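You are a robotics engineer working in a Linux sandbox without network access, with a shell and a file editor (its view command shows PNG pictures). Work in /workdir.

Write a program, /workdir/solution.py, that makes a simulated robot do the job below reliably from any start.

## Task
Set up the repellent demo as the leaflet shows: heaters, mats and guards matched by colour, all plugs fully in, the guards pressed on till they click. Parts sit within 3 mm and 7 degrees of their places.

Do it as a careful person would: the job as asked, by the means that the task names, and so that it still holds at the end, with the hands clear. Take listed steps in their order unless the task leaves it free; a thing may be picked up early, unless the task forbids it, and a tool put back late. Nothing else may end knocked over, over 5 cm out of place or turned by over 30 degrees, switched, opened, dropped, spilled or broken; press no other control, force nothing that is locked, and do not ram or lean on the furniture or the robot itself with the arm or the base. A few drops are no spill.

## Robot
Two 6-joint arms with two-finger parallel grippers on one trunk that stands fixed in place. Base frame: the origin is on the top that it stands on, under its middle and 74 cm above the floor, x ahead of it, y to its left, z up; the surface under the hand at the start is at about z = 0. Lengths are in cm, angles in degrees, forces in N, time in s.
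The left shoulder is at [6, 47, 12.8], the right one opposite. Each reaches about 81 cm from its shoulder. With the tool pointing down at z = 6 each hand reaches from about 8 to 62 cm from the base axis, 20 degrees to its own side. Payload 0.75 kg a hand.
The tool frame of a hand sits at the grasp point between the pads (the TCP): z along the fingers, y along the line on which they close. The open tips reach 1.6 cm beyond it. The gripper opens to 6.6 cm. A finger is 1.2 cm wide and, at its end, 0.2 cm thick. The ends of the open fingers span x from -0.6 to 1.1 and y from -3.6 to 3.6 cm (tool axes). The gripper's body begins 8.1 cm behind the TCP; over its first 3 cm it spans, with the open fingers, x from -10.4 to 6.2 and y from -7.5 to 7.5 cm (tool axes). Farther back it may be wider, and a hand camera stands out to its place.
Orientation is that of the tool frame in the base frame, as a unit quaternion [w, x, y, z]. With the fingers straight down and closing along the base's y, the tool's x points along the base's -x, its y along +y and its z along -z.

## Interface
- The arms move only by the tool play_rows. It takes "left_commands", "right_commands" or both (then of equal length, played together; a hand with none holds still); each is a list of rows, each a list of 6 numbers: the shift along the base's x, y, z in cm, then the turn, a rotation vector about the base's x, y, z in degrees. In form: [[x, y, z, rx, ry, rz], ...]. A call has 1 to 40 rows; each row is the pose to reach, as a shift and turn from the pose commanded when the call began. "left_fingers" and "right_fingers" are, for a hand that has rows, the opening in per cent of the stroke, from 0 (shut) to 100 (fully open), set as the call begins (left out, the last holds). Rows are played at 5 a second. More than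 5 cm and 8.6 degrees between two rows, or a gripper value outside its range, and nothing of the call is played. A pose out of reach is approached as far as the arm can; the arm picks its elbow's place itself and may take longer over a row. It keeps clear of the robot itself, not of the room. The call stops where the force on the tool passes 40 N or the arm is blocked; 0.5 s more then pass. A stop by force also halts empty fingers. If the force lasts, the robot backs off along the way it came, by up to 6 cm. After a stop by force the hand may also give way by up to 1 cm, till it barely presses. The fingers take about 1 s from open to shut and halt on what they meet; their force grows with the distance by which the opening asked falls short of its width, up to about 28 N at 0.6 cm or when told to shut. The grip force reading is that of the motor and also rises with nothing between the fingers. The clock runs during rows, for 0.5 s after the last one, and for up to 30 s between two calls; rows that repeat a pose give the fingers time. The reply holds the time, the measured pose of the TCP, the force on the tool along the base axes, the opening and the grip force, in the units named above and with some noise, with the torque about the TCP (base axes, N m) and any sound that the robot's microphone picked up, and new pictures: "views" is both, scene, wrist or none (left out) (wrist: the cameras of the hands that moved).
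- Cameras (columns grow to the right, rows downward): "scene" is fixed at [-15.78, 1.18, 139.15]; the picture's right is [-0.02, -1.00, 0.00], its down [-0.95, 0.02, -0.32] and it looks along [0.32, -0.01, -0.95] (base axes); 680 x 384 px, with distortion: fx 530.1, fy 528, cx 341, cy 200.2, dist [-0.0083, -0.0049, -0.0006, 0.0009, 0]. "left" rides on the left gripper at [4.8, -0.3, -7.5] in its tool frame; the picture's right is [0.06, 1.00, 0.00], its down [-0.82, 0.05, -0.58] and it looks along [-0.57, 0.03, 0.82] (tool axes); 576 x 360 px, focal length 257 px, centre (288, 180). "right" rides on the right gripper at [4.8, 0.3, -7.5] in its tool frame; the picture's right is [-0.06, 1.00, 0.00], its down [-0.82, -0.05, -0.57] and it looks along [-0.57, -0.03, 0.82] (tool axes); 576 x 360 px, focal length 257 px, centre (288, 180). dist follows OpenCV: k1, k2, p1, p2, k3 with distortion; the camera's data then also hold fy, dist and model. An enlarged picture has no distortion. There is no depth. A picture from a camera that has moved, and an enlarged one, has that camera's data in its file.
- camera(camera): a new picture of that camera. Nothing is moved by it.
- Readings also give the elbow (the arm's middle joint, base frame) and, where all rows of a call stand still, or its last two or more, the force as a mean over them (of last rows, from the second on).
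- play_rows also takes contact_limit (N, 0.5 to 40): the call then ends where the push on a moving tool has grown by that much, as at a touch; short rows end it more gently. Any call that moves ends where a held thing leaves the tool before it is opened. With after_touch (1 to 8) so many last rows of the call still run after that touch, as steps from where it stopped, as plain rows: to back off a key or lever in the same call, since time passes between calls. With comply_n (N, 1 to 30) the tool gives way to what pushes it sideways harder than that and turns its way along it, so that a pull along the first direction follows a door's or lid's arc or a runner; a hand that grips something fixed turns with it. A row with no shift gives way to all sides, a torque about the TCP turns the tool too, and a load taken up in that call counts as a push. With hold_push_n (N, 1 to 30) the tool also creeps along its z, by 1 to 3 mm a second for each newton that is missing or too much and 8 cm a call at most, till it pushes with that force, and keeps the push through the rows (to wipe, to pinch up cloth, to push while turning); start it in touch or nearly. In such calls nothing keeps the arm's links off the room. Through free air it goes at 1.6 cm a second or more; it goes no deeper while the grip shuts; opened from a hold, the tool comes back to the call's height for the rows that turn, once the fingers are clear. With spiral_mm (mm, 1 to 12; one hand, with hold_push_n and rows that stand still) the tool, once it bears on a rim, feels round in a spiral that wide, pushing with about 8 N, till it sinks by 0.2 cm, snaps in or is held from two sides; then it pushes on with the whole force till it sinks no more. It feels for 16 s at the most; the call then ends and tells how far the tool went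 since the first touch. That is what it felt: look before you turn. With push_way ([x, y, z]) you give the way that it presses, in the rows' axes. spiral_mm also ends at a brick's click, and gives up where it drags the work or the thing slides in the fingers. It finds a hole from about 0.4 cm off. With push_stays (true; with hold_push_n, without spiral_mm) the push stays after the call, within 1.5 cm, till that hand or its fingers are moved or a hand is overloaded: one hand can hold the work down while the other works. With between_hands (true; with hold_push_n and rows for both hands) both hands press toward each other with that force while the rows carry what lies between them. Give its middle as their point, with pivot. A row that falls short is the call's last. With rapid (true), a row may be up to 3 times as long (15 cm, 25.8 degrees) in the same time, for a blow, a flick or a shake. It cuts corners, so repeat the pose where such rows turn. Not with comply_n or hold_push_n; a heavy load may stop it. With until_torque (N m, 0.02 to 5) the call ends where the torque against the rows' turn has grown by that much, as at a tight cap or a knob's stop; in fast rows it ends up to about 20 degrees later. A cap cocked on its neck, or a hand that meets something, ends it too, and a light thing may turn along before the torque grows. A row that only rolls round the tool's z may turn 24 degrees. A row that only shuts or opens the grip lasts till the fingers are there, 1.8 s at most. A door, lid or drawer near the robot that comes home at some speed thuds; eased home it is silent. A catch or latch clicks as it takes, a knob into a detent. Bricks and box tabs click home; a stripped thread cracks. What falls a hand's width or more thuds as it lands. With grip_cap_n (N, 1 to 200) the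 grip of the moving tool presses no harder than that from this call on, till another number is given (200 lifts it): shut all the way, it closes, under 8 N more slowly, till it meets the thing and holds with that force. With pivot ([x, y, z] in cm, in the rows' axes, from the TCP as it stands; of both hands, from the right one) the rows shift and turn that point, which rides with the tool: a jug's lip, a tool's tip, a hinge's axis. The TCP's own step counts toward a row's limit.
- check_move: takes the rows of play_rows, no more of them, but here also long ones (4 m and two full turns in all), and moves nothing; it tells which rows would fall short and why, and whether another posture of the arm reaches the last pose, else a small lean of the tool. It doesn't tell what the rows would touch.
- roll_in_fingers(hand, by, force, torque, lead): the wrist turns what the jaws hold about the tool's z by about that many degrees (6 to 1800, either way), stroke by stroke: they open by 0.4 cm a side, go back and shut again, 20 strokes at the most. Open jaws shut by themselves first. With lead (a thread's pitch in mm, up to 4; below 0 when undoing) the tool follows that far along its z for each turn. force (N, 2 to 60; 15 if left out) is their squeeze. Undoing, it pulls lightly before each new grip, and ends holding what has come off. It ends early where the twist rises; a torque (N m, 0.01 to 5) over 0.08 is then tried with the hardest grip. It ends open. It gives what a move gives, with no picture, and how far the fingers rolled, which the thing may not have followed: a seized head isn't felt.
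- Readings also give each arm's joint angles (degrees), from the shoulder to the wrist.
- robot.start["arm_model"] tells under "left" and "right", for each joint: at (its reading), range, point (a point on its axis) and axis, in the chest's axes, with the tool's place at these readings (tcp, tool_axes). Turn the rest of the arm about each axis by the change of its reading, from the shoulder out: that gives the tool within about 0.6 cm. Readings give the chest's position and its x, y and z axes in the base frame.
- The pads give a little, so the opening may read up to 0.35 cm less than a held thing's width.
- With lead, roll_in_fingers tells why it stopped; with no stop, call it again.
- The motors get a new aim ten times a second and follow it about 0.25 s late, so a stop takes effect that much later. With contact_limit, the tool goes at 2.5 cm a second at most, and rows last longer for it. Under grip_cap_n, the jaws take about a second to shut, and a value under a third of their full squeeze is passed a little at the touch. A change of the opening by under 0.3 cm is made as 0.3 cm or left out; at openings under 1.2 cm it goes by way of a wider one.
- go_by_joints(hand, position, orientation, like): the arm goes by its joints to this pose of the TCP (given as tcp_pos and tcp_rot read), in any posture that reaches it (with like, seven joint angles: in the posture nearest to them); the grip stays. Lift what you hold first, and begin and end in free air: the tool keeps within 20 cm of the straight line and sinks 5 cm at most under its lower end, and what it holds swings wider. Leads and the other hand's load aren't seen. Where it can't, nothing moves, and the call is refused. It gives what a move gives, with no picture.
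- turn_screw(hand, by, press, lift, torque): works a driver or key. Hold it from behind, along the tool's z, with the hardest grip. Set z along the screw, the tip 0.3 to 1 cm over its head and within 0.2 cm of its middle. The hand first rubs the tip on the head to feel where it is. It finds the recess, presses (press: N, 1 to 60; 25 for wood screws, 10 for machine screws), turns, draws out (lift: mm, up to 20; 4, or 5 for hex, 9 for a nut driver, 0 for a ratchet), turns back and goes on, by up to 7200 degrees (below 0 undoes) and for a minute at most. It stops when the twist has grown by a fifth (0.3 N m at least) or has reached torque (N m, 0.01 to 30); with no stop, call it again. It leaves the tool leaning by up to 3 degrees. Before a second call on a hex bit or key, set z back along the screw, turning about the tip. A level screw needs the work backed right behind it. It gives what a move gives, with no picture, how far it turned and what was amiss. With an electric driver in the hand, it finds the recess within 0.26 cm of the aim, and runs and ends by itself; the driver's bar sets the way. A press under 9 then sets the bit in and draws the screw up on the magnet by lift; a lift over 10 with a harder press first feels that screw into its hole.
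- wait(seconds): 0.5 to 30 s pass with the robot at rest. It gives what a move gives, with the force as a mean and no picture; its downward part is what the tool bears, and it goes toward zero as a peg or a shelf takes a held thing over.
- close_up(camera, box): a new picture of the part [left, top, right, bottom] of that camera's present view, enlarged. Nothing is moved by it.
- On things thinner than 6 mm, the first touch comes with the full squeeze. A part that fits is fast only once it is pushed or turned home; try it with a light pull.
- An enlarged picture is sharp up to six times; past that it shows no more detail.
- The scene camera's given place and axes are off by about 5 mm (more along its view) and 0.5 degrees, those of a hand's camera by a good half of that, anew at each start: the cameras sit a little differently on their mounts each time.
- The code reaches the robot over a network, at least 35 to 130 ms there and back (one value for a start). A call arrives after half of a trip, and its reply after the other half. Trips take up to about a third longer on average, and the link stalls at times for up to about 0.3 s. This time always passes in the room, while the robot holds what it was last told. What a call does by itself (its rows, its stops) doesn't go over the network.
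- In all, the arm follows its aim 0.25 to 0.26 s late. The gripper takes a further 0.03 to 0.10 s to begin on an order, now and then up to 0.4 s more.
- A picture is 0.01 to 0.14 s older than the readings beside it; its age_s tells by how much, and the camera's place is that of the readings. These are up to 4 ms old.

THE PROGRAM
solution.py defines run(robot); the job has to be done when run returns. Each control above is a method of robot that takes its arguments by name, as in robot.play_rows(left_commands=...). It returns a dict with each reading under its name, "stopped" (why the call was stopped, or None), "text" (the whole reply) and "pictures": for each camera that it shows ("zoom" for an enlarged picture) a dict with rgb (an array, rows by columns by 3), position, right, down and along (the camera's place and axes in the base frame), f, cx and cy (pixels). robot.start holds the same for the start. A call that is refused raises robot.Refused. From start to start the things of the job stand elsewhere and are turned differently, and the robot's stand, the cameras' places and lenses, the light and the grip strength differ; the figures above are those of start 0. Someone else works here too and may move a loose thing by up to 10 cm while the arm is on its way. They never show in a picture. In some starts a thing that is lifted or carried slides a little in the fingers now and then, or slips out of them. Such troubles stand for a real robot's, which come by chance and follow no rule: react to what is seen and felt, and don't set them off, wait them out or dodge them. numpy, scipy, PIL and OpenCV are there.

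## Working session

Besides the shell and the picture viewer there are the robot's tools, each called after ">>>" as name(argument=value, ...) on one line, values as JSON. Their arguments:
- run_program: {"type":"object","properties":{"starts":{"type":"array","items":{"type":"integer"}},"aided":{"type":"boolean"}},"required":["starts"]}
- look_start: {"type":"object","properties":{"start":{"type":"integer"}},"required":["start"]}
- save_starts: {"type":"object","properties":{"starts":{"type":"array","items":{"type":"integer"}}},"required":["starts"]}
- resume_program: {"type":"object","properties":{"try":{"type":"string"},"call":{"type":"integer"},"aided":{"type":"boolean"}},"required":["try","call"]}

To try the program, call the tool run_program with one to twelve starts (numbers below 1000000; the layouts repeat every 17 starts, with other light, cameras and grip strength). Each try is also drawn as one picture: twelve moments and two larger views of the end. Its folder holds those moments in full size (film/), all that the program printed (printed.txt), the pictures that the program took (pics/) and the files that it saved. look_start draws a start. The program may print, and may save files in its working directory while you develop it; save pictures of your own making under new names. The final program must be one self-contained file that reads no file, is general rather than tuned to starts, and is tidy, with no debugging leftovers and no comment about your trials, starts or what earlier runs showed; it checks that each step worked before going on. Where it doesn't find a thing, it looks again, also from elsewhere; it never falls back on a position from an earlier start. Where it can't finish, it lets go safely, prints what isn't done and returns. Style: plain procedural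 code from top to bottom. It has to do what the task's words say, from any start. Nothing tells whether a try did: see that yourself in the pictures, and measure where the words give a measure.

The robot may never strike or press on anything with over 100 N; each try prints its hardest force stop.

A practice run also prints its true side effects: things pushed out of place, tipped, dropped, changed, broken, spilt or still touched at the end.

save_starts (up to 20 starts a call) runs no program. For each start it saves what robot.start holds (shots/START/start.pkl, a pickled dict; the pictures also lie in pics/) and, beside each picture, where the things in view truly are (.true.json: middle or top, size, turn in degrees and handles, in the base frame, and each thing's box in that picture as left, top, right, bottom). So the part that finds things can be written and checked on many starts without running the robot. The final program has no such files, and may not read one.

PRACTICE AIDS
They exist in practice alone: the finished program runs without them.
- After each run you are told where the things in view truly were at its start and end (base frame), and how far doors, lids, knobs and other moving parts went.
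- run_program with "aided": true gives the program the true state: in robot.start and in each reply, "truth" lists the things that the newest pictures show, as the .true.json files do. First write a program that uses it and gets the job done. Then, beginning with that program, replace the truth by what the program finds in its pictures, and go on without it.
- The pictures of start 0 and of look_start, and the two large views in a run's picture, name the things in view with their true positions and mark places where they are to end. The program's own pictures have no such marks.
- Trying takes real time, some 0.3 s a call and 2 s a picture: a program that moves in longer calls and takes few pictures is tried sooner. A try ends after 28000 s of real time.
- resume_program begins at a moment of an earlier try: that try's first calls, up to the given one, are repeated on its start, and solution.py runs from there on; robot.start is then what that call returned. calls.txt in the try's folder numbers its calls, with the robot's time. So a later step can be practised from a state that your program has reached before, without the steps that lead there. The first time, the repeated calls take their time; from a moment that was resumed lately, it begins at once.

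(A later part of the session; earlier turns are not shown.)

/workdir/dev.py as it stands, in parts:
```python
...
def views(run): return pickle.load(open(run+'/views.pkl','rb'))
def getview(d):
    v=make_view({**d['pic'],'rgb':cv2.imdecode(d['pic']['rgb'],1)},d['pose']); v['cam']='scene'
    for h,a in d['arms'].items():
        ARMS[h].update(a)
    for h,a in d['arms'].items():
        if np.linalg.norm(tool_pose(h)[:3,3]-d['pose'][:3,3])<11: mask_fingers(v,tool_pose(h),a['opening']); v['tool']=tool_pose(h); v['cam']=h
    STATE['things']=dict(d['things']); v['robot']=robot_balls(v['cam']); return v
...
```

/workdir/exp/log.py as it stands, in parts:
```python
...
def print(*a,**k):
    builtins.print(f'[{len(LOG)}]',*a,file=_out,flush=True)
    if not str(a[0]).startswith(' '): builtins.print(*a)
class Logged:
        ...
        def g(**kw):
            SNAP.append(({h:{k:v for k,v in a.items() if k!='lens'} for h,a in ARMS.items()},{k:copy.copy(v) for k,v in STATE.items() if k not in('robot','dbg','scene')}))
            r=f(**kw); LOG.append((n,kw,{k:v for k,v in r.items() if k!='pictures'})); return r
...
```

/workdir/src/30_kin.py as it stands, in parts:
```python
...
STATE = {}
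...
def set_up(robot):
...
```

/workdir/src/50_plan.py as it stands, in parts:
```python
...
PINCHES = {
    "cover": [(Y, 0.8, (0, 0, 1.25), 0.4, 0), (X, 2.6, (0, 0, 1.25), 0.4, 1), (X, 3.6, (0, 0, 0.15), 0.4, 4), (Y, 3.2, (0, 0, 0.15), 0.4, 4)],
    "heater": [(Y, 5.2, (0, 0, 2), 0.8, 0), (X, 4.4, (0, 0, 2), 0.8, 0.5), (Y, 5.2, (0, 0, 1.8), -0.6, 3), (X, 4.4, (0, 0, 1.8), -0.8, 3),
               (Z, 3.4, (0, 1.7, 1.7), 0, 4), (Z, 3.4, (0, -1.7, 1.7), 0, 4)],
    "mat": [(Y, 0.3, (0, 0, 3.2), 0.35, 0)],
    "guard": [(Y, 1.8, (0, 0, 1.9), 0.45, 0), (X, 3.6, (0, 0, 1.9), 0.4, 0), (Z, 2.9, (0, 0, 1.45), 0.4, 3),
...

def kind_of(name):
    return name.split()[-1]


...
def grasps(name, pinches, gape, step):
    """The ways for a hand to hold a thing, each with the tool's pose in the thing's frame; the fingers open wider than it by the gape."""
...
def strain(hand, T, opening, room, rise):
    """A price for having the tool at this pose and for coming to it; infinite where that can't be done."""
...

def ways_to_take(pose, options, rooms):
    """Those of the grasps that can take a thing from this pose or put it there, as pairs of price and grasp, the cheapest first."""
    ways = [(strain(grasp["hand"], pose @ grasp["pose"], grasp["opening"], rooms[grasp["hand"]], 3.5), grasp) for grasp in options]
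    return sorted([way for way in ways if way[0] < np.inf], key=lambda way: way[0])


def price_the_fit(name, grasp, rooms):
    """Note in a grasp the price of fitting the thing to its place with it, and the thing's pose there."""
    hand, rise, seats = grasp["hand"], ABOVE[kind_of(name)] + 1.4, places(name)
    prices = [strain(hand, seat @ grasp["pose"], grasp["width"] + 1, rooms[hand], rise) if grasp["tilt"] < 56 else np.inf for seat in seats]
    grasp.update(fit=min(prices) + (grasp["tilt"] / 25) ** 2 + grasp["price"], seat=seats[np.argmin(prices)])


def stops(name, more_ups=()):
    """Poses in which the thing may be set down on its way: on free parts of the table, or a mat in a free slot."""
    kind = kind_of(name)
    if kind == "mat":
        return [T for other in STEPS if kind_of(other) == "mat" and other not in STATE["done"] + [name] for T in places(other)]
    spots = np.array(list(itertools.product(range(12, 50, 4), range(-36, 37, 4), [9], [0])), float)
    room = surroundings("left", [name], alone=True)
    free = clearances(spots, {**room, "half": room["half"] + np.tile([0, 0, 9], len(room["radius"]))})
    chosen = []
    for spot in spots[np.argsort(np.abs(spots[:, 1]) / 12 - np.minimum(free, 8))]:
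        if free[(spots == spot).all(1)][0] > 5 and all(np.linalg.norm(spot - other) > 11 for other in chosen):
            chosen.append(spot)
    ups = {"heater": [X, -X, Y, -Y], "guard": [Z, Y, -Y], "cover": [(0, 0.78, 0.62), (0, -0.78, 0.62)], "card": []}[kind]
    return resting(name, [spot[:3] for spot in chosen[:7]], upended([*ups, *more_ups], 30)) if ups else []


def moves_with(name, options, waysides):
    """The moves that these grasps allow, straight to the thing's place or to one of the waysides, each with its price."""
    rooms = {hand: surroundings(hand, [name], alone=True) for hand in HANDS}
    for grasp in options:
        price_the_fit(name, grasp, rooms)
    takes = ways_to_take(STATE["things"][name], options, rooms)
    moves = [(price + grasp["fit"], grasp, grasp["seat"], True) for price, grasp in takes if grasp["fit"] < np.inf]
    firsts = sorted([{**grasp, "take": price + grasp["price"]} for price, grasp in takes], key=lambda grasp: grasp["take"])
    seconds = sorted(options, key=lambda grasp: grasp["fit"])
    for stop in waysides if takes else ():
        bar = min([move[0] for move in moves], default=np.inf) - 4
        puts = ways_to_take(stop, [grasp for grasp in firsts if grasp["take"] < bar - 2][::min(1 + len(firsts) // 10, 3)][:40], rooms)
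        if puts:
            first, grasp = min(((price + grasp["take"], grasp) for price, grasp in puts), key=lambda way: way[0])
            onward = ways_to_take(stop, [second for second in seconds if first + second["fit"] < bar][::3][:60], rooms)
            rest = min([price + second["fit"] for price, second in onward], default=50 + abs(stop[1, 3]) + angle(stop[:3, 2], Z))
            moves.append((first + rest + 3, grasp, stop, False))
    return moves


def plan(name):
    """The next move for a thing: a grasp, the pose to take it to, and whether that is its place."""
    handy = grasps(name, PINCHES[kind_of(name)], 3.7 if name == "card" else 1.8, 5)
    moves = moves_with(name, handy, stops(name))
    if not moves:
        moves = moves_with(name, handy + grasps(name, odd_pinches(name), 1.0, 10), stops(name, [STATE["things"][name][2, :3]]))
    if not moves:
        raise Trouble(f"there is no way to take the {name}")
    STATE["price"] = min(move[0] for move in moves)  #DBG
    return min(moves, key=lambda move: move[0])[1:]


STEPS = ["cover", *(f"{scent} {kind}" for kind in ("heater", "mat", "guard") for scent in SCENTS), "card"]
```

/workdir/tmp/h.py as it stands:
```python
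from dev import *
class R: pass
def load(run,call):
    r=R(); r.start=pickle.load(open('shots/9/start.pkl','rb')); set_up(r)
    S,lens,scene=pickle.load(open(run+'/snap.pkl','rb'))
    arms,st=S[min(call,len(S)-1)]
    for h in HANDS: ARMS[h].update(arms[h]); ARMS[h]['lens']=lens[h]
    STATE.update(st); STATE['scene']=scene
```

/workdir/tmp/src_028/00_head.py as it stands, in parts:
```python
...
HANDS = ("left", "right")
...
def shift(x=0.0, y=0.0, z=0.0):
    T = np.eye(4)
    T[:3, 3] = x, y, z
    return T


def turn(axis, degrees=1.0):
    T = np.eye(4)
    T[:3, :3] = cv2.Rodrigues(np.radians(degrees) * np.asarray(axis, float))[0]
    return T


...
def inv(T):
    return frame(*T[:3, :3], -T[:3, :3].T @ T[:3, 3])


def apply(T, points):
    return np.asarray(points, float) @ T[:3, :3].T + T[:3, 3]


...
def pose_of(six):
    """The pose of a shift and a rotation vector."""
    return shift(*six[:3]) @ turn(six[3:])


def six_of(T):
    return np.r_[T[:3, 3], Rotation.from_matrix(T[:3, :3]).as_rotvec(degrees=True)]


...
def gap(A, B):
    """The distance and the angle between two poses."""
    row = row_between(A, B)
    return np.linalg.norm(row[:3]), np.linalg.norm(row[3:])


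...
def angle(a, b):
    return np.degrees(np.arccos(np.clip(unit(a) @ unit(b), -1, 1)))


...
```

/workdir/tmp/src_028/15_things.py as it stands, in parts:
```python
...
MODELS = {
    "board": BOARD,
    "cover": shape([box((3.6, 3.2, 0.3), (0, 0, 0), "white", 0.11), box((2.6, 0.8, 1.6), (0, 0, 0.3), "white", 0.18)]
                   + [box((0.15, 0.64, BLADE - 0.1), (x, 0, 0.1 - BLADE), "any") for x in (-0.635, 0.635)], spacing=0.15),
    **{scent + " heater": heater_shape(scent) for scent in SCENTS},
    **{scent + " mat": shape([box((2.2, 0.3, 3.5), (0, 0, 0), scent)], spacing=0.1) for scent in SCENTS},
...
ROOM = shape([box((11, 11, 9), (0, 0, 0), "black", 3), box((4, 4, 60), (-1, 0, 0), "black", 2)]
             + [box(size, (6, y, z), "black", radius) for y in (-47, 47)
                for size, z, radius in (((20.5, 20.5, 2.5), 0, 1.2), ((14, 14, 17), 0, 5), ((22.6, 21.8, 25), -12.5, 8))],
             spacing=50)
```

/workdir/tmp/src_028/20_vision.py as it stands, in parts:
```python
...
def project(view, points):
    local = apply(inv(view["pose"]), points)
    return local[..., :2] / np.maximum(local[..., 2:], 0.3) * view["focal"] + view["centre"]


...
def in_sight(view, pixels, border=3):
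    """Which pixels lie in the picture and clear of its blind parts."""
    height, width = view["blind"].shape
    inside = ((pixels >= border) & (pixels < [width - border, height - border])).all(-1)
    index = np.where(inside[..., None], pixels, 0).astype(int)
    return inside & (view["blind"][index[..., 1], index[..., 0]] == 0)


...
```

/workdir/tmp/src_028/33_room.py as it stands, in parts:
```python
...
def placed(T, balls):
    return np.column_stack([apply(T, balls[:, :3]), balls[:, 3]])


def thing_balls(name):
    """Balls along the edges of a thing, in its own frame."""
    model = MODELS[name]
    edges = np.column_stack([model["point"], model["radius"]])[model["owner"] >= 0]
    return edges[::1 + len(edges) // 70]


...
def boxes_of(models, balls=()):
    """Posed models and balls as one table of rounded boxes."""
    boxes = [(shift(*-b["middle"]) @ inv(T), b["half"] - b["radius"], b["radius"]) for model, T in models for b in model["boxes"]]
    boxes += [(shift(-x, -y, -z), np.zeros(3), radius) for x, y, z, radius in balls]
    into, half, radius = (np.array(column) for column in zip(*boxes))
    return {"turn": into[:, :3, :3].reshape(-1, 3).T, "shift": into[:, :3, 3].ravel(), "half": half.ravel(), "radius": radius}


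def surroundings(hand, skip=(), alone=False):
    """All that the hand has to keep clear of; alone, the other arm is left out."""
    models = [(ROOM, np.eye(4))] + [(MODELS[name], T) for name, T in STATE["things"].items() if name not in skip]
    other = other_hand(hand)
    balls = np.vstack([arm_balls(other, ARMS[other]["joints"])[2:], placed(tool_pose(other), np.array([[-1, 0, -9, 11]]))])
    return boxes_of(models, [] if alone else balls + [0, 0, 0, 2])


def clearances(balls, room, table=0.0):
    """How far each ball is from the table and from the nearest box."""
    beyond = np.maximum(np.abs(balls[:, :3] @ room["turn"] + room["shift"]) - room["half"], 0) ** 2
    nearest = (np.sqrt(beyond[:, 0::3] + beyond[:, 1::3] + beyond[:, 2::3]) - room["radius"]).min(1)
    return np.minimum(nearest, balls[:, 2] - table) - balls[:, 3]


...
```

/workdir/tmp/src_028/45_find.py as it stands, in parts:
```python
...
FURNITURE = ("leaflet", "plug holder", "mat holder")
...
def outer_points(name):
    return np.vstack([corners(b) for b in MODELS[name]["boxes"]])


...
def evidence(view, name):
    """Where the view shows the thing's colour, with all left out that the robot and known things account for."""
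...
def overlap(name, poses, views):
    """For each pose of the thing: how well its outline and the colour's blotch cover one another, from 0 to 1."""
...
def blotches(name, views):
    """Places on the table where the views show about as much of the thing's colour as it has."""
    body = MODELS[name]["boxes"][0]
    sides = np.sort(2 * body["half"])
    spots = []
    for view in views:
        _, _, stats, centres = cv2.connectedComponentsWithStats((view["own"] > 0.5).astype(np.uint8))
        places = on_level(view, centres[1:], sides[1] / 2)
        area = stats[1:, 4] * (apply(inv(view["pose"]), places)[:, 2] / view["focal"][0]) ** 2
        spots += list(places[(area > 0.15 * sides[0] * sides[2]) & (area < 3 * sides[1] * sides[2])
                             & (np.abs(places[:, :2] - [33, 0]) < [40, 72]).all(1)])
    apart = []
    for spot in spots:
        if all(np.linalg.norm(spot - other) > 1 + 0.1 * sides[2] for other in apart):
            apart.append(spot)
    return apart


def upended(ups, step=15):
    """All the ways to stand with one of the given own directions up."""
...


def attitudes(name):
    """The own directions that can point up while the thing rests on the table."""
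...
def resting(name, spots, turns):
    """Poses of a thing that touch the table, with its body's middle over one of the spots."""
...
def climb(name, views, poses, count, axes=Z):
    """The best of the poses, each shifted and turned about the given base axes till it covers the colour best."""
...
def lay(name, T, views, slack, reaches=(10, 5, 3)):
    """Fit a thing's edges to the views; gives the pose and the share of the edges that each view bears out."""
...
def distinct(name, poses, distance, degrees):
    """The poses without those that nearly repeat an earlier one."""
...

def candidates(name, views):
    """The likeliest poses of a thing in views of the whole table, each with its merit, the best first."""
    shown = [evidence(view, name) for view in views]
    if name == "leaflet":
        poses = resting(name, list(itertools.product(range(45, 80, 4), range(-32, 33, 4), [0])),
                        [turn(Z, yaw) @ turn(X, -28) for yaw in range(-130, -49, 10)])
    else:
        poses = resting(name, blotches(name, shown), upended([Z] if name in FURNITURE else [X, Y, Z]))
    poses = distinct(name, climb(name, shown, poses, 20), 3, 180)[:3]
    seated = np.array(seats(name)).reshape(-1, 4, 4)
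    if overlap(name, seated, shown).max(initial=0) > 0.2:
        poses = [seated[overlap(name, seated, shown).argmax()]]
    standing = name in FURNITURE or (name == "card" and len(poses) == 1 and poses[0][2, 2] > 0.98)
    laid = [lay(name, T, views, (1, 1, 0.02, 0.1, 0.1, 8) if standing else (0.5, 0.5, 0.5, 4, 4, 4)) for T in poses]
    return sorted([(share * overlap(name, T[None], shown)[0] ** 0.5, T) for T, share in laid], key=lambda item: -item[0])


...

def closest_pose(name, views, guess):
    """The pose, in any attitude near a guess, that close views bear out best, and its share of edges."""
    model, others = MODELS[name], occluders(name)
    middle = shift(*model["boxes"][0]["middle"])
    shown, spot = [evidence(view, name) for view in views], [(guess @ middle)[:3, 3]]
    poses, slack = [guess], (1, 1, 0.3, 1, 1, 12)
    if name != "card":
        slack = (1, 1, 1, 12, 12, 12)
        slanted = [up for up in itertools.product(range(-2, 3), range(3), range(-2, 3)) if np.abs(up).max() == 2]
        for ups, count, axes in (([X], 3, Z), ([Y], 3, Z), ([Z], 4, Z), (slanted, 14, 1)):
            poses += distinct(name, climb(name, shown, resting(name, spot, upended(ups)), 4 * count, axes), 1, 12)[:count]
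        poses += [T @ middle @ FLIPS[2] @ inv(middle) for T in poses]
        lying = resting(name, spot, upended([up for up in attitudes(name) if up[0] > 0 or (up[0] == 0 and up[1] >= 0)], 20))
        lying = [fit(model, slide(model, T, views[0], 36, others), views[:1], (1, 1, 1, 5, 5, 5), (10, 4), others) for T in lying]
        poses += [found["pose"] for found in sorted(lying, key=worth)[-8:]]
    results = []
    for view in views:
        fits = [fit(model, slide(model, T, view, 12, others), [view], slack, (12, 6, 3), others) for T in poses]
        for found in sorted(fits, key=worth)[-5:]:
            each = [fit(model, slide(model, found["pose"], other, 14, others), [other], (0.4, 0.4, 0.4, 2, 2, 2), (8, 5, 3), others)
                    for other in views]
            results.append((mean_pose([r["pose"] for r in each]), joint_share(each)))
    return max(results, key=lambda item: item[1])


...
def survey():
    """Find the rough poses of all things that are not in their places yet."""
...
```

```bash
cd /workdir && cat > tmp/t29.py <<'E'
exec(open('tmp/h.py').read())
r=R(); r.start=pickle.load(open('shots/0/start.pkl','rb')); set_up(r)
print(attitudes('cover')); print(attitudes('iris heater'))
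for name,things,done in [b for k in (0,1) for b in pickle.load(open(f'tmp/bad9_{k}.pkl','rb'))]:
    STATE.update(things=things,done=done,failed=[]); s=f"{things[name][:3,3]} {things[name][2,:3]}"
    for k in range(4):
        try: g,goal,final=plan(name)
        except Trouble: s+=' X'; break
        s+=f" -> w{g['width']:.1f} t{g['tilt']:.0f} {goal[2,:3]} ({STATE['price']:.0f})"; things[name]=goal
        if final: break
    print(s)
E
./py tmp/t29.py
```

```text
[[-1.    0.    0.  ]
 [-0.95  0.   -0.3 ]
 [-0.81  0.    0.59]
 [ 0.   -1.    0.  ]
 [ 0.   -0.8  -0.6 ]
 [ 0.   -0.76  0.65]
 [ 0.    0.   -1.  ]
 [ 0.    0.    1.  ]
 [ 0.    0.76  0.65]
 [ 0.    0.8  -0.6 ]
 [ 0.    1.    0.  ]
 [ 0.81  0.    0.59]
 [ 0.95  0.   -0.3 ]
 [ 1.    0.    0.  ]]
[[-1.    0.    0.  ]
 [-0.73  0.   -0.68]
 [-0.69  0.    0.73]
 [ 0.   -1.    0.  ]
 [ 0.   -0.52  0.85]
 [ 0.   -0.36 -0.93]
 [ 0.    0.   -1.  ]
 [ 0.    0.    1.  ]
 [ 0.    0.36 -0.93]
 [ 0.    0.52  0.85]
 [ 0.    1.    0.  ]
 [ 0.69  0.    0.73]
 [ 0.73  0.   -0.68]
 [ 1.    0.    0.  ]]
[22.01 14.59  1.81] [ 0.95  0.   -0.3 ] -> w0.8 t75 [ 0.95  0.   -0.3 ] (163) -> w0.8 t75 [ 0.95  0.   -0.3 ] (163) -> w0.8 t75 [ 0.95  0.   -0.3 ] (163) -> w0.8 t75 [ 0.95  0.   -0.3 ] (163)
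[44.5  24.97  1.81] [ 0.95  0.   -0.3 ] -> w3.2 t135 [ 0.95  0.   -0.3 ] (166) -> w3.2 t135 [ 0.95  0.   -0.3 ] (166) -> w3.2 t135 [ 0.95  0.   -0.3 ] (166) -> w3.2 t135 [ 0.95  0.   -0.3 ] (166)
[20.51 45.99  1.9 ] [ 0.  0. -1.] -> w3.6 t145 [ 0.  0. -1.] (239) -> w3.6 t155 [ 0.  0. -1.] (239) -> w3.6 t155 [ 0.  0. -1.] (239) -> w3.6 t155 [ 0.  0. -1.] (239)
[22.66  8.33  1.9 ] [ 0.  0. -1.] -> w3.6 t170 [ 0.  0. -1.] (239) -> w3.6 t165 [ 0.  0. -1.] (239) -> w3.6 t165 [ 0.  0. -1.] (239) -> w3.6 t165 [ 0.  0. -1.] (239)
[54.87  6.38  1.9 ] [ 0.  0. -1.] -> w3.6 t140 [ 0.  0. -1.] (240) -> w3.2 t165 [ 0.  0. -1.] (239) -> w3.2 t165 [ 0.  0. -1.] (239) -> w3.2 t165 [ 0.  0. -1.] (239)
[41.89 -3.37  1.9 ] [ 0.  0. -1.] -> w3.2 t170 [ 0.  0. -1.] (239) -> w3.2 t165 [ 0.  0. -1.] (239) -> w3.2 t165 [ 0.  0. -1.] (239) -> w3.2 t165 [ 0.  0. -1.] (239)
```

```bash
cd /workdir && python3 - <<'E'
def sub(f,a,b,n=1):
    s=open(f).read(); assert s.count(a)>=1,(f,a); assert n!=1 or s.count(a)==1,(f,a,s.count(a)); open(f,'w').write(s.replace(a,b))
sub('src/50_plan.py','''    ups = {"heater": [X, -X, Y, -Y], "guard": [Z, Y, -Y], "cover": [(0, 0.78, 0.62), (0, -0.78, 0.62)], "card": []}[kind]
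    return resting(name, [spot[:3] for spot in chosen[:7]], upended([*ups, *more_ups], 30)) if ups else []
''','''    return resting(name, [spot[:3] for spot in chosen[:7]], upended([*RESTS[kind], *more_ups], 30)) if kind in RESTS else []
''')
sub('src/50_plan.py','''

def kind_of(name):''','''# The own directions that may point up when a thing is set down on the table.
RESTS = {
    "cover": [(s * x, s * y, z) for x, y, z in ((0, 0.76, 0.65), (0.81, 0, 0.59), (0.95, 0, -0.3), (0, 0.8, -0.6)) for s in (-1, 1)],
    "heater": [X, -X, Y, -Y],
    "guard": [Z, Y, -Y],
}


def kind_of(name):''')
E
./py tmp/t29.py | tail -6; sed -i 's/ups=attitudes(name) if name==.cover. else \[P\[name\]\[2,:3\]\]/ups=attitudes(name)/' tmp/t28.py; ./par tmp/t28.py
```

```text
[22.01 14.59  1.81] [ 0.95  0.   -0.3 ] -> w0.8 t75 [0.81 0.   0.59] (7) -> w0.8 t10 [0. 0. 1.] (2)
[44.5  24.97  1.81] [ 0.95  0.   -0.3 ] -> w3.2 t95 [0.81 0.   0.59] (12) -> w0.8 t5 [0. 0. 1.] (2)
[20.51 45.99  1.9 ] [ 0.  0. -1.] -> w3.2 t130 [ 0.95  0.   -0.3 ] (19) -> w0.8 t75 [0.81 0.   0.59] (7) -> w0.8 t10 [0. 0. 1.] (2)
[22.66  8.33  1.9 ] [ 0.  0. -1.] -> w3.2 t150 [-0.95  0.   -0.3 ] (19) -> w0.8 t65 [-0.81  0.    0.59] (7) -> w0.8 t10 [0. 0. 1.] (2)
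[54.87  6.38  1.9 ] [ 0.  0. -1.] -> w3.6 t140 [ 0.   0.8 -0.6] (186) -> w3.6 t130 [ 0.   0.8 -0.6] (186) -> w3.6 t130 [ 0.   0.8 -0.6] (186) -> w3.6 t130 [ 0.   0.8 -0.6] (186)
[41.89 -3.37  1.9 ] [ 0.  0. -1.] -> w3.2 t160 [ 0.95  0.   -0.3 ] (167) -> w0.8 t85 [0.81 0.   0.59] (8) -> w0.8 t10 [0. 0. 1.] (2)
('cover', 'h') 10 max s 1
('cover', 'hh') 9 max s 1
('cover', 'hhh') 3 max s 3
('cover', 'hhhh NONE') 1 max s 5
('cover', 'oh') 4 max s 3
('guard', 'h') 7 max s 1
('guard', 'hh') 10 max s 2
('heater', 'h') 10 max s 1
('heater', 'hh') 8 max s 2
('cover', 'h') 11 max s 1
('cover', 'hh') 8 max s 2
('cover', 'hhh') 1 max s 2
('cover', 'hhhh') 1 max s 3
('cover', 'oh') 2 max s 4
('cover', 'ohh') 1 max s 4
('guard', 'h') 5 max s 1
('guard', 'hh') 9 max s 4
('heater', 'h') 5 max s 1
('heater', 'hh') 10 max s 2
```

```bash
cd /workdir && python3 - <<'E'
def sub(f,a,b,n=1):
    s=open(f).read(); assert s.count(a)>=1,(f,a); assert n!=1 or s.count(a)==1,(f,a,s.count(a)); open(f,'w').write(s.replace(a,b))
sub('src/50_plan.py','''[grasp for grasp in firsts if grasp["take"] < bar - 2][::min(1 + len(firsts) // 10, 3)][:40]''','''thinned([grasp for grasp in firsts if grasp["take"] < bar - 2])''')
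sub('src/50_plan.py','''[second for second in seconds if first + second["fit"] < bar][::3][:60]''','''thinned([second for second in seconds if first + second["fit"] < bar])''')
sub('src/50_plan.py','''def moves_with(''','''def thinned(items):
    return items[::1 + len(items) // 25]


def moves_with(''')
sub('src/45_find.py','''    return max(results, key=lambda item: item[1])
''','''    return max([result for result in results if possible(name, result[0])], key=lambda item: item[1], default=(guess, 0))
''')
sub('src/45_find.py','''def closest_pose(''','''def possible(name, T):
    """Whether a thing can be in this pose: not sunk into the table or the leaflet, and a mat not on its long edge."""
    leaflet = [(MODELS[other], pose) for other, pose in STATE["things"].items() if other == "leaflet"]
    sunk = clearances(placed(T, thing_balls(name)), boxes_of([(ROOM, np.eye(4))] + leaflet), -0.8).min() < -0.7
    return not sunk and not (name.endswith("mat") and abs(T[2, 0]) > 0.8)


def closest_pose(''')
E
grep -n "def clearances" -A6 src/33_room.py; ./py tmp/t29.py | tail -1;  ./par tmp/t21.py 0 | tail -9
```

```text
58:def clearances(balls, room, table=0.0):
59-    """How far each ball is from the table and from the nearest box."""
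60-    beyond = np.maximum(np.abs(balls[:, :3] @ room["turn"] + room["shift"]) - room["half"], 0) ** 2
61-    nearest = (np.sqrt(beyond[:, 0::3] + beyond[:, 1::3] + beyond[:, 2::3]) - room["radius"]).min(1)
62-    return np.minimum(nearest, balls[:, 2] - table) - balls[:, 3]
63-
64-
[ 41.65 -10.64   1.46] [ 0.   0.8 -0.6] -> w3.6 t105 [0.   0.76 0.65] (14) -> w0.8 t0 [0. 0. 1.] (3)
58 cc5(2) lh40(5) ih15(2) rh+35(4) lm15(4) im0(3) rm0(3) lg+40(6) ig50(8) rg55(10) cc0(1) 8s
19 cc0(1) lh+35(4) ih+30(4) rh+35(4) lm0(3) im0(3) rm0(3) lg0(2) ig40(6) rg+40(6) cc0(1) 11s
22 cc10(2) lh50(7) ih40(6) rh30(4) lm35(5) im15(4) rm0(3) lg+0(2) ig40(7) rg35(6) cc15(1) 7s
26 cc15(2) lh0(1) ih30(4) rh+30(5) lm15(4) im0(3) rm0(3) lg50(9) ig+35(6) rg+40(6) cc5(1) 9s
31 cc5(1) lh5(2) ih30(4) rh+35(4) lm15(4) im0(3) rm0(3) lg55(11) ig35(6) rg++++NONE[17. -0.] cc5(1) 14s
33 cc10(2) lh+35(4) ih+30(4) rh50(8) lm35(5) im15(4) rm0(3) lg+0(1) ig45(7) rg55(8) cc15(1) 10s
44 cc25(3) lh40(9) ih35(5) rh50(9) lm35(5) im15(5) rm0(3) lg++++NONE[17. -0.] ig+40(6) rg+40(6) cc15(2) 16s
47 cc10(2) lh55(8) ih0(2) rh50(8) lm35(5) im15(5) rm0(4) lg+0(2) ig40(8) rg55(9) cc15(1) 8s
55 cc0(1) lh+35(5) ih45(7) rh50(9) lm0(3) im0(3) rm0(3) lg45(8) ig+40(6) rg35(6) cc0(1) 9s
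```

```bash
cd /workdir && sed -i 's/bad9_/bad{sys.argv[1]}_/' tmp/t29.py && ./py tmp/t29.py 0 | tail -3; cat > tmp/t30.py <<'E'
exec(open('tmp/h.py').read())
r=R(); r.start=pickle.load(open('shots/0/start.pkl','rb')); set_up(r)
for name,things,done in [b for k in (0,1) for b in pickle.load(open(f'tmp/bad0_{k}.pkl','rb'))]:
    STATE.update(things=things,done=done,failed=[])
    opts=grasps(name,PINCHES['guard'],1.8,5); rooms = {hand: surroundings(hand, [name], alone=True) for hand in HANDS}
    for g in opts: price_the_fit(name,g,rooms)
    S=sorted([g for g in opts if g['fit']<np.inf],key=lambda g:g['fit']); print(name,len(opts),len(S),[(g['hand'][0],g['width'],round(g['tilt']),round(g['fit'],1)) for g in S[:12]])
    print(things[name].round(2), len(ways_to_take(things[name],opts,rooms)))
E
./py tmp/t30.py
```

```text
[17.45 -0.    0.9 ] [0. 1. 0.] -> w3.6 t90 [0. 1. 0.] (146) -> w3.6 t90 [0. 1. 0.] (146) -> w3.6 t90 [0. 1. 0.] (146) -> w3.6 t90 [0. 1. 0.] (146)
[17.45 -0.    0.9 ] [ 0. -1.  0.] -> w3.6 t90 [ 0. -1.  0.] (146) -> w3.6 t90 [ 0. -1.  0.] (146) -> w3.6 t90 [ 0. -1.  0.] (146) -> w3.6 t90 [ 0. -1.  0.] (146)
[17.45 -0.    0.9 ] [0. 1. 0.] -> w3.6 t90 [0. 1. 0.] (146) -> w3.6 t90 [0. 1. 0.] (146) -> w3.6 t90 [0. 1. 0.] (146) -> w3.6 t90 [0. 1. 0.] (146)
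iris guard 1440 344 [('r', 3.6, 0, np.float64(0.8)), ('r', 3.6, 0, np.float64(0.8)), ('r', 1.8, 5, np.float64(0.9)), ('r', 1.8, 5, np.float64(0.9)), ('r', 3.6, 5, np.float64(0.9)), ('r', 3.6, 5, np.float64(0.9)), ('r', 1.8, 0, np.float64(0.9)), ('r', 1.8, 0, np.float64(0.9)), ('r', 3.6, 5, np.float64(0.9)), ('r', 3.6, 5, np.float64(0.9)), ('r', 1.8, 10, np.float64(0.9)), ('r', 1.8, 10, np.float64(0.9))]
[[ 0.   -0.    1.   42.55]
 [ 1.    0.   -0.    0.  ]
 [ 0.    1.    0.    0.9 ]
 [ 0.    0.    0.    1.  ]] 62
lemon guard 1440 230 [('l', 3.6, 0, np.float64(0.7)), ('l', 3.6, 0, np.float64(0.7)), ('l', 1.8, 0, np.float64(0.7)), ('l', 1.8, 0, np.float64(0.7)), ('l', 3.6, 5, np.float64(0.8)), ('l', 3.6, 5, np.float64(0.8)), ('l', 3.6, 5, np.float64(0.8)), ('l', 3.6, 5, np.float64(0.8)), ('l', 1.8, 5, np.float64(0.8)), ('l', 1.8, 5, np.float64(0.8)), ('l', 1.8, 5, np.float64(0.8)), ('l', 1.8, 5, np.float64(0.8))]
[[-0.    0.   -1.   17.45]
 [-1.   -0.    0.   -0.  ]
 [ 0.    1.    0.    0.9 ]
 [ 0.    0.    0.    1.  ]] 120
rose guard 1440 184 [('r', 3.6, 0, np.float64(0.7)), ('r', 3.6, 0, np.float64(0.7)), ('r', 1.8, 0, np.float64(0.7)), ('r', 1.8, 0, np.float64(0.7)), ('r', 3.6, 5, np.float64(0.7)), ('r', 3.6, 5, np.float64(0.7)), ('r', 3.6, 5, np.float64(0.8)), ('r', 3.6, 5, np.float64(0.8)), ('r', 1.8, 5, np.float64(0.8)), ('r', 1.8, 5, np.float64(0.8)), ('r', 1.8, 5, np.float64(0.8)), ('r', 1.8, 5, np.float64(0.8))]
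[[ 0.   -0.   -1.   17.45]
 [ 1.    0.    0.   -0.  ]
 [ 0.   -1.    0.    0.9 ]
 [ 0.    0.    0.    1.  ]] 118
lemon guard 1440 230 [('l', 3.6, 0, np.float64(0.7)), ('l', 3.6, 0, np.float64(0.7)), ('l', 1.8, 0, np.float64(0.7)), ('l', 1.8, 0, np.float64(0.7)), ('l', 3.6, 5, np.float64(0.8)), ('l', 3.6, 5, np.float64(0.8)), ('l', 3.6, 5, np.float64(0.8)), ('l', 3.6, 5, np.float64(0.8)), ('l', 1.8, 5, np.float64(0.8)), ('l', 1.8, 5, np.float64(0.8)), ('l', 1.8, 5, np.float64(0.8)), ('l', 1.8, 5, np.float64(0.8))]
[[-0.    0.   -1.   17.45]
 [-1.   -0.    0.   -0.  ]
 [ 0.    1.    0.    0.9 ]
 [ 0.    0.    0.    1.  ]] 120
```

```bash
cd /workdir && python3 - <<'E'
def sub(f,a,b,n=1):
    s=open(f).read(); assert s.count(a)>=1,(f,a); assert n!=1 or s.count(a)==1,(f,a,s.count(a)); open(f,'w').write(s.replace(a,b))
s=open('src/50_plan.py').read()
a=s.index('def ways_to_take('); b=s.index('def price_the_fit(')
s=s[:a]+'''def price_at(pose, grasp, rooms):
    """The price of taking a thing from this pose, or of putting it there, with a grasp."""
    return strain(grasp["hand"], pose @ grasp["pose"], grasp["opening"], rooms[grasp["hand"]], 3.5)


def cheapest(pose, options, key, rooms, bar):
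    """Of grasps sorted by one of their prices, the one for which that and its price at this pose add up to least, under the bar."""
    best = None
    for grasp in options:
        if grasp[key] + 1 >= bar:
            break
        price = grasp[key] + price_at(pose, grasp, rooms)
        if price < bar:
            bar, best = price, grasp
    return bar, best


'''+s[b:]
a=s.index('def thinned('); b=s.index('def plan(')
s=s[:a]+'''def moves_with(name, options, waysides):
    """The moves that these grasps allow, straight to the thing's place or to one of the waysides, each with its price."""
    rooms = {hand: surroundings(hand, [name], alone=True) for hand in HANDS}
    for grasp in options:
        price_the_fit(name, grasp, rooms)
        grasp["take"] = price_at(STATE["things"][name], grasp, rooms) + grasp["price"]
    moves = [(grasp["take"] + grasp["fit"] - grasp["price"], grasp, grasp["seat"], True) for grasp in options]
    moves = [move for move in moves if move[0] < np.inf]
    firsts, seconds = (sorted(options, key=lambda grasp: grasp[key]) for key in ("take", "fit"))
    for stop in waysides:
        bar = min([move[0] for move in moves], default=np.inf) - 3
        first, grasp = cheapest(stop, firsts, "take", rooms, bar - 2)
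        if grasp:
            rest, second = cheapest(stop, seconds, "fit", rooms, bar - first)
            rest = rest if second else 50 + abs(stop[1, 3]) + angle(stop[:3, 2], Z)
            moves.append((first + rest + 3, grasp, stop, False))
    return moves


'''+s[b:]
open('src/50_plan.py','w').write(s)
sub('src/45_find.py','''    leaflet = [(MODELS[other], pose) for other, pose in STATE["things"].items() if other == "leaflet"]
    sunk = clearances(placed(T, thing_balls(name)), boxes_of([(ROOM, np.eye(4))] + leaflet), -0.8).min() < -0.7
    return not sunk and not (name.endswith("mat") and abs(T[2, 0]) > 0.8)
''','''    points, body = apply(T, outer_points(name)), MODELS["leaflet"]["boxes"][0]
    in_leaflet = "leaflet" in STATE["things"] and \\
        (np.abs(apply(inv(STATE["things"]["leaflet"]) @ T, MODELS[name]["boxes"][0]["middle"]) - body["middle"]) < body["half"] + 1.2).all()
    return points[:, 2].min() > -0.9 and not in_leaflet and not (name.endswith("mat") and abs(T[2, 0]) > 0.8)
''')
E
./par tmp/t21.py 0; ./par tmp/t28.py
cat > tmp/t31.py <<'E'
exec(open('tmp/h.py').read())
import re
for run in sorted(glob.glob('runs/030_*')):
    load(run,10**6); S=pickle.load(open(run+'/snap.pkl','rb'))[0]; lows=[]
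    for i in range(1,len(S)):
        for n in STEPS:
            a,b=S[i-1][1]['things'].get(n),S[i][1]['things'].get(n)
            if b is not None and a is not b and (a is None or not np.allclose(a,b)): lows.append((round(float(apply(b,outer_points(n))[:,2].min()),2),n))
    print(run,sorted(lows)[:3])
E
./py tmp/t31.py
```

```text
18 cc0(2) lh35(4) ih40(5) rh+30(4) lm+0(2) im+10(2) rm0(3) lg45(7) ig+5(2) rg55(8) cc35(4) 9s
20 cc20(2) lh+30(4) ih30(5) rh45(6) lm20(5) im0(4) rm0(3) lg40(7) ig45(7) rg40(6) cc10(1) 5s
23 cc10(2) lh35(5) ih50(7) rh+30(4) lm35(5) im15(4) rm0(3) lg+0(2) ig50(7) rg45(7) cc15(2) 6s
28 cc15(2) lh+30(4) ih50(8) rh+30(5) lm15(4) im0(3) rm0(3) lg40(7) ig+40(6) rg45(6) cc5(1) 8s
32 cc5(2) lh10(2) ih+30(4) rh+30(4) lm35(5) im15(4) rm0(3) lg+0(2) ig40(6) rg40(6) cc15(1) 7s
42 cc10(2) lh35(6) ih35(5) rh30(6) lm40(5) im15(5) rm0(5) lg+0(2) ig55(10) rg45(9) cc15(1) 6s
46 cc10(2) lh10(2) ih0(1) rh30(5) lm40(5) im15(4) rm0(4) lg+40(6) ig50(7) rg+40(6) cc15(1) 8s
51 cc15(2) lh50(8) ih+30(4) rh+30(5) lm30(4) im15(4) rm0(3) lg+15(2) ig+40(6) rg40(8) cc15(1) 10s
58 cc5(2) lh40(5) ih15(2) rh+35(4) lm15(4) im0(3) rm0(3) lg+40(6) ig50(8) rg55(10) cc0(1) 8s
19 cc0(1) lh+30(4) ih+35(4) rh+30(4) lm0(3) im0(3) rm0(3) lg0(2) ig40(6) rg+40(6) cc0(1) 8s
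22 cc10(2) lh50(7) ih40(6) rh30(4) lm35(5) im15(4) rm0(3) lg+0(2) ig40(7) rg35(6) cc15(1) 7s
26 cc15(2) lh0(1) ih30(4) rh+35(4) lm15(4) im0(3) rm0(3) lg50(9) ig+40(6) rg+40(6) cc5(1) 9s
31 cc5(1) lh5(2) ih30(4) rh+30(4) lm15(4) im0(3) rm0(3) lg55(11) ig35(6) rg+40(6) cc5(1) 7s
33 cc10(2) lh+35(4) ih+30(4) rh50(8) lm35(5) im15(4) rm0(3) lg+0(2) ig45(7) rg55(8) cc15(1) 9s
44 cc25(3) lh40(9) ih35(5) rh50(9) lm35(5) im15(5) rm0(3) lg+15(2) ig+40(6) rg+40(6) cc15(2) 9s
47 cc10(2) lh55(8) ih0(2) rh50(8) lm35(5) im15(5) rm0(4) lg+0(2) ig40(8) rg55(9) cc15(1) 8s
55 cc0(1) lh+30(4) ih45(7) rh50(9) lm0(3) im0(3) rm0(3) lg45(8) ig+40(6) rg35(6) cc0(1) 7s
('cover', 'h') 10 max s 1
('cover', 'hh') 10 max s 2
('cover', 'hhh') 3 max s 2
('cover', 'oh') 4 max s 3
('guard', 'h') 7 max s 1
('guard', 'hh') 10 max s 3
('heater', 'h') 10 max s 1
('heater', 'hh') 8 max s 2
('cover', 'h') 11 max s 1
('cover', 'hh') 8 max s 2
('cover', 'hhh') 1 max s 2
('cover', 'hhhh') 1 max s 3
('cover', 'oh') 2 max s 4
('cover', 'ohh') 1 max s 4
('guard', 'h') 5 max s 1
('guard', 'hh') 9 max s 4
('heater', 'h') 5 max s 1
('heater', 'hh') 10 max s 2
runs/030_start60 [(-0.34, 'iris guard'), (-0.33, 'iris guard'), (-0.2, 'iris heater')]
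runs/030_start61 [(-0.43, 'iris heater'), (-0.34, 'iris heater'), (-0.28, 'iris heater')]
runs/030_start62 [(-0.22, 'iris heater'), (-0.18, 'iris heater'), (-0.17, 'lemon guard')]
runs/030_start63 [(-0.76, 'rose heater'), (-0.45, 'lemon heater'), (-0.41, 'lemon guard')]
runs/030_start64 [(-0.81, 'lemon heater'), (-0.75, 'rose heater'), (-0.25, 'cover')]
runs/030_start65 [(-0.3, 'iris guard'), (-0.28, 'iris guard'), (-0.25, 'rose heater')]
runs/030_start66 [(-0.3, 'iris heater'), (-0.22, 'iris heater'), (-0.22, 'iris heater')]
runs/030_start67 [(-0.47, 'iris heater'), (-0.43, 'lemon heater'), (-0.41, 'iris heater')]
runs/030_start68 [(-0.92, 'iris guard'), (-0.67, 'iris heater'), (-0.55, 'rose heater')]
runs/030_start69 [(-1.27, 'cover'), (-0.95, 'iris heater'), (-0.81, 'iris heater')]
runs/030_start70 [(-0.34, 'lemon heater'), (-0.33, 'lemon heater'), (-0.31, 'lemon heater')]
runs/030_start71 [(-0.55, 'iris heater'), (-0.51, 'lemon heater'), (-0.48, 'rose heater')]
```

```bash
cd /workdir && sed -i 's/points\[:, 2\].min() > -0.9 and/points[:, 2].min() > -1.2 and/' src/45_find.py && cat > tmp/t32.py <<'E'
exec(open('tmp/h.py').read())
run='runs/030_start69'; V=views(run)
for first,call in ((55,163),(75,215),(94,263)):
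    vs=[getview(V[i]) for i in range(first,first+16)]; load(run,call); STATE['things'].pop('cover',None)
    shown=[evidence(v,'cover') for v in vs]
    print([b.round(0)[:2].tolist() for b in blotches('cover',shown)])
    print([(round(m,2),T[:3,3].round(1)) for m,T in candidates('cover',vs)])
    T=np.array([[0.08,-0.96,0.27,26.8],[-0.29,-0.28,-0.92,21.4],[0.95,0,-0.3,2.64],[0,0,0,1]]); T=pose_of(six_of(T))
    print('true',overlap('cover',T[None],shown),lay('cover',T,vs,(.5,.5,.5,4,4,4))[1])
    if first==55:
        ims=[]
        for v in shown:
            p=project(v,T[:3,3])
            if in_sight({**v,'blind':0*v['blind']},p[None],10)[0]:
                rgb=np.clip(v['rgb'][...,::-1]*140,0,255).astype('u1'); own=np.dstack([v['blind']*120,v['own']*255,v['own']*255]).astype('u1')
                ims.append(np.vstack([cv2.resize(cv2.getRectSubPix(i,(70,70),tuple(map(float,p))),(210,210)) for i in (rgb,own)]))
        cv2.imwrite('tmp/a.png',np.hstack(ims))
E
./py tmp/t32.py
```

```text
[[27.0, 20.0], [27.0, 22.0], [54.0, -5.0], [63.0, 13.0], [4.0, -23.0], [4.0, -28.0], [59.0, -9.0]]
[(np.float64(0.16), array([55.1, -4. ,  3.2]))]
true [0.1] 0.8532276239564571
[[27.0, 21.0], [27.0, 22.0], [54.0, -8.0], [23.0, 71.0], [26.0, 68.0], [25.0, 71.0], [64.0, 4.0], [26.0, -70.0]]
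[(np.float64(0.22), array([54.6, -8.1,  2.9]))]
true [0.09] 0.81189764462164
[[-0.0, 35.0], [27.0, 20.0], [27.0, 19.0], [23.0, -69.0], [28.0, 22.0]]
[(np.float64(0.37), array([29.4, 21.8, -0. ])), (np.float64(0.35), array([27.4, 21.1,  2.8]))]
true [0.11] 0.737392509327026
```

View /workdir/tmp/a.png

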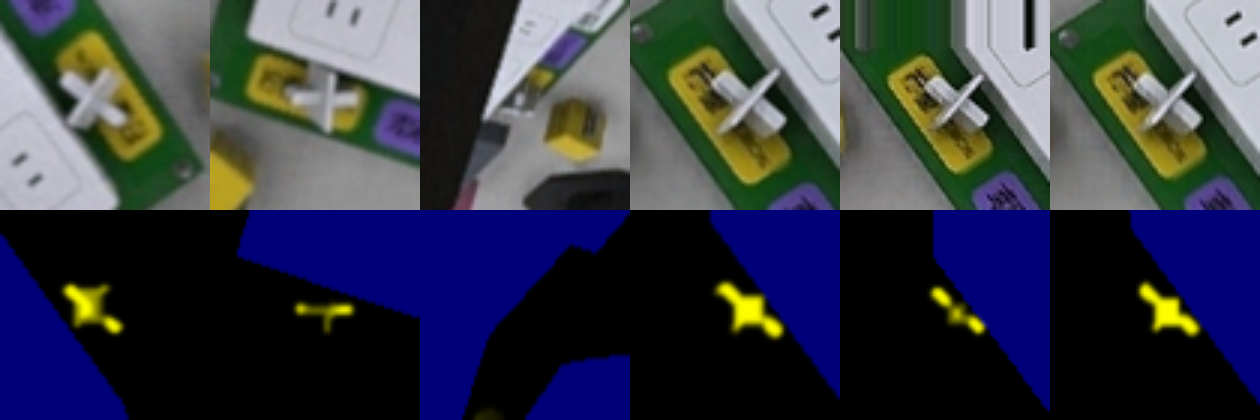

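```bash
cd /workdir && python3 - <<'E'
def sub(f,a,b,n=1):
    s=open(f).read(); assert s.count(a)>=1,(f,a); assert n!=1 or s.count(a)==1,(f,a,s.count(a)); open(f,'w').write(s.replace(a,b))
sub('src/45_find.py','''    """Places on the table where the views show about as much of the thing's colour as it has."""''','''    """Places on the table where the views show about as much of the thing's colour as it has, those seen most often first."""''')
sub('src/45_find.py','''    for spot in spots:
        if all(''','''    for spot in sorted(spots, key=lambda spot: -sum(np.linalg.norm(spot - other) < 2.5 for other in spots)):
        if all(''')
sub('src/45_find.py','''    if name == "leaflet":
        poses = resting(name, list(itertools.product(range(45, 80, 4), range(-32, 33, 4), [0])),
                        [turn(Z, yaw) @ turn(X, -28) for yaw in range(-130, -49, 10)])
    else:
        poses = resting(name, blotches(name, shown), upended([Z] if name in FURNITURE else [X, Y, Z]))
    poses = distinct(name, climb(name, shown, poses, 20), 3, 180)[:3]
''','''    if name == "leaflet":
        spots = list(itertools.product(range(45, 80, 4), range(-32, 33, 4), [0]))
        turns = [turn(Z, yaw) @ turn(X, -28) for yaw in range(-130, -49, 10)]
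    else:
        spots, turns = blotches(name, shown), upended([Z] if name in FURNITURE else [X, Y, Z])
    poses = distinct(name, climb(name, shown, resting(name, spots, turns), 20), 3, 180)[:3]
    if name not in FURNITURE:
        poses += [climb(name, shown, resting(name, [spot], turns), 3)[0] for spot in spots[:1]]
        poses = [T for T in distinct(name, poses, 3, 180) if possible(name, T) or name.endswith("mat")]
''')
# move possible() before candidates
s=open('src/45_find.py').read()
a=s.index('def possible('); b=s.index('def closest_pose('); blk=s[a:b]; s=s[:a]+s[b:]
a=s.index('def candidates('); s=s[:a]+blk+s[a:]
open('src/45_find.py','w').write(s)
E
./py tmp/t32.py | grep -v true; cat > tmp/t33.py <<'E'
# offline survey on recorded runs, against the run's own inspected poses
exec(open('tmp/h.py').read())
make_room=lambda hand:None
for run in sorted(glob.glob(sys.argv[2]))[int(sys.argv[1])::2]:
    V=views(run); k=[i for i,d in enumerate(V) if 'leaflet' in d['things']][0]
    vs=[getview(V[i]) for i in range(k-16,k)]; old=V[k]['things']; load(run,V[k-1]['call']); overview=lambda:vs
    t0=time.time(); survey(); T=STATE['things']; out=[]
    for n in list(FURNITURE)+STEPS:
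        m=shift(*MODELS[n]['boxes'][0]['middle'])
        if n not in T or n not in old: out.append(f"{n}:{n in old}>{n in T}")
        elif gap(T[n]@m,old[n]@m)[0]>1.5: out.append(f"{n}:{(old[n]@m)[:3,3].round(1)}>{(T[n]@m)[:3,3].round(1)}")
    print(run[-2:],f'{time.time()-t0:.0f}s',out,flush=True)
E
./par tmp/t33.py 'runs/030_*'
```

```text
[[27.0, 20.0], [27.0, 22.0], [54.0, -5.0], [63.0, 13.0], [4.0, -23.0], [4.0, -28.0], [59.0, -9.0]]
[(np.float64(0.37), array([27.1, 20.6,  3.6])), (np.float64(0.16), array([55.1, -4. ,  3.2]))]
[[27.0, 21.0], [27.0, 22.0], [23.0, 71.0], [25.0, 71.0], [54.0, -8.0], [26.0, 68.0], [64.0, 4.0], [26.0, -70.0]]
[(np.float64(0.2), array([28.6, 21.8,  0.9]))]
[[27.0, 20.0], [28.0, 20.0], [27.0, 23.0], [27.0, 19.0], [-0.0, 35.0], [23.0, -69.0]]
[(np.float64(0.3), array([27.5, 21.5,  0.9]))]
Traceback (most recent call last):
  File "/workdir/tmp/t33.py", line 7, in <module>
    t0=time.time(); survey(); T=STATE['things']; out=[]
                    ~~~~~~^^
  File "/workdir/src/45_find.py", line 271, in survey
    views = overview()
  File "/workdir/src/40_look.py", line 213, in overview
    views += look_from(hand, [choices[k] for k in order])
             ~~~~~~~~~^^^^^^^^^^^^^^^^^^^^^^^^^^^^^^^^^^^
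  File "/workdir/src/40_look.py", line 190, in look_from
    follow(hand, way)
    ~~~~~~^^^^^^^^^^^
  File "/workdir/src/35_move.py", line 54, in follow
    check(hand, play(hand, rows[first:first + 40]))
                ~~~~^^^^^^^^^^^^^^^^^^^^^^^^^^^^^^
  File "/workdir/src/35_move.py", line 18, in play
    reply = STATE["robot"].play_rows(**options)
            ^^^^^^^^^^^^^^^^^^^^^^^^
AttributeError: 'R' object has no attribute 'play_rows'
```

```bash
cd /workdir && sed -i 's/^make_room=lambda hand:None/import dev; dev.make_room=lambda hand:None/; s/; overview=lambda:vs/; dev.overview=lambda:vs/' tmp/t33.py && ./par tmp/t33.py 'runs/030_*'
```

```text
60 22s []
```

```bash
cd /workdir && cat par; ./py tmp/t33.py 0 'runs/030_*'
```

```text
#!/bin/bash
./py $1 0 $2 > tmp/o1 2>&1 & ./py $1 1 $2 > tmp/o2 2>&1; wait; cat tmp/o1 tmp/o2
60 22s []
62 22s []
64 22s ['cover:[44.  31.4  1.6]>[ 55.9 -10.7   4.7]']
66 23s []
68 25s ['iris heater:True>False']
70 24s ['lemon guard:True>False']
```

```bash
cd /workdir && sed -i 's/\$2/"$2"/g' par && cat > tmp/t34.py <<'E'
exec(open('tmp/h.py').read())
for run,name in (('runs/030_start64','cover'),('runs/030_start68','iris heater'),('runs/030_start70','lemon guard')):
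    V=views(run); k=[i for i,d in enumerate(V) if 'leaflet' in d['things']][0]
    vs=[getview(V[i]) for i in range(k-16,k)]; old=dict(V[k]['things']); load(run,V[k-1]['call']); STATE['things']=old; T=old.pop(name)
    shown=[evidence(v,name) for v in vs]
    print(run,name,T[:3,3],T[2,:3],'overlap',overlap(name,T[None],shown),lay(name,T,vs,(.5,.5,.5,4,4,4))[1],'leaflet',six_of(old['leaflet']))
    print([b.round(0)[:2].tolist() for b in blotches(name,shown)])
    for _ in range(3): print([(round(float(m),2),P[:3,3].round(1),P[2,:3].round(1)) for m,P in candidates(name,vs)])
E
./py tmp/t34.py; ./py tmp/t33.py 1 'runs/030_*'
```

```text
runs/030_start64 cover [44.03 31.51  1.6 ] [-0.01  1.   -0.05] overlap [0.27] 0.4988624110505857 leaflet [ 49.8    7.03   0.41 -20.87  23.53 -93.07]
[[44.0, 32.0], [43.0, 30.0], [-0.0, -18.0], [32.0, 17.0], [2.0, -34.0], [55.0, -11.0]]
[(0.24, array([44.1, 31.3,  1.8]), array([-0.,  1.,  0.])), (0.16, array([ 55.9, -11.5,   5.1]), array([ 1., -0.,  0.])), (0.11, array([ 53.1, -10.6,   2.5]), array([ 1.,  0., -0.]))]
[(0.25, array([43.8, 31.3,  1.6]), array([-0.,  1., -0.])), (0.12, array([ 55.4, -10.6,   5.3]), array([ 1.,  0., -0.])), (0.06, array([ 52.3, -10.6,   1.6]), array([ 1.,  0., -0.]))]
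[(0.23, array([44.2, 31.3,  2.1]), array([-0.1,  1. , -0. ])), (0.12, array([ 55.5, -10.7,   5.2]), array([ 1.,  0., -0.])), (0.12, array([ 52.8, -10.8,   2.8]), array([ 1.,  0., -0.]))]
runs/030_start68 iris heater [46.56 21.25  2.03] [-0.05  0.99  0.1 ] overlap [0.8] 0.6693724702827228 leaflet [ 55.3   -3.76  -0.14 -22.15  22.12 -91.42]
[[47.0, 21.0]]
[(0.6, array([50.1, 21.4,  2.2]), array([ 0. ,  1. , -0.1]))]
[(0.61, array([46.6, 21.3,  2.1]), array([-0. ,  1. ,  0.1]))]
[(0.4, array([48.6, 21.6,  0.6]), array([0.2, 0. , 1. ]))]
runs/030_start70 lemon guard [ 26.66 -38.04   0.01] [-0.02 -0.01  1.  ] overlap [0.39] 0.5064468772854601 leaflet [ 46.95 -10.69   0.52 -21.94  21.8  -85.25]
[[27.0, -38.0], [64.0, 58.0], [34.0, 56.0]]
[(0.17, array([ 25.7, -39. ,   1.5]), array([-0.,  1., -0.]))]
[(0.15, array([ 27.9, -37.3,   1.4]), array([ 0.,  1., -0.]))]
[(0.15, array([ 27.8, -37.3,   1.5]), array([ 0.,  1., -0.]))]
61 22s []
63 21s []
65 22s []
67 23s []
69 22s []
71 24s []
```

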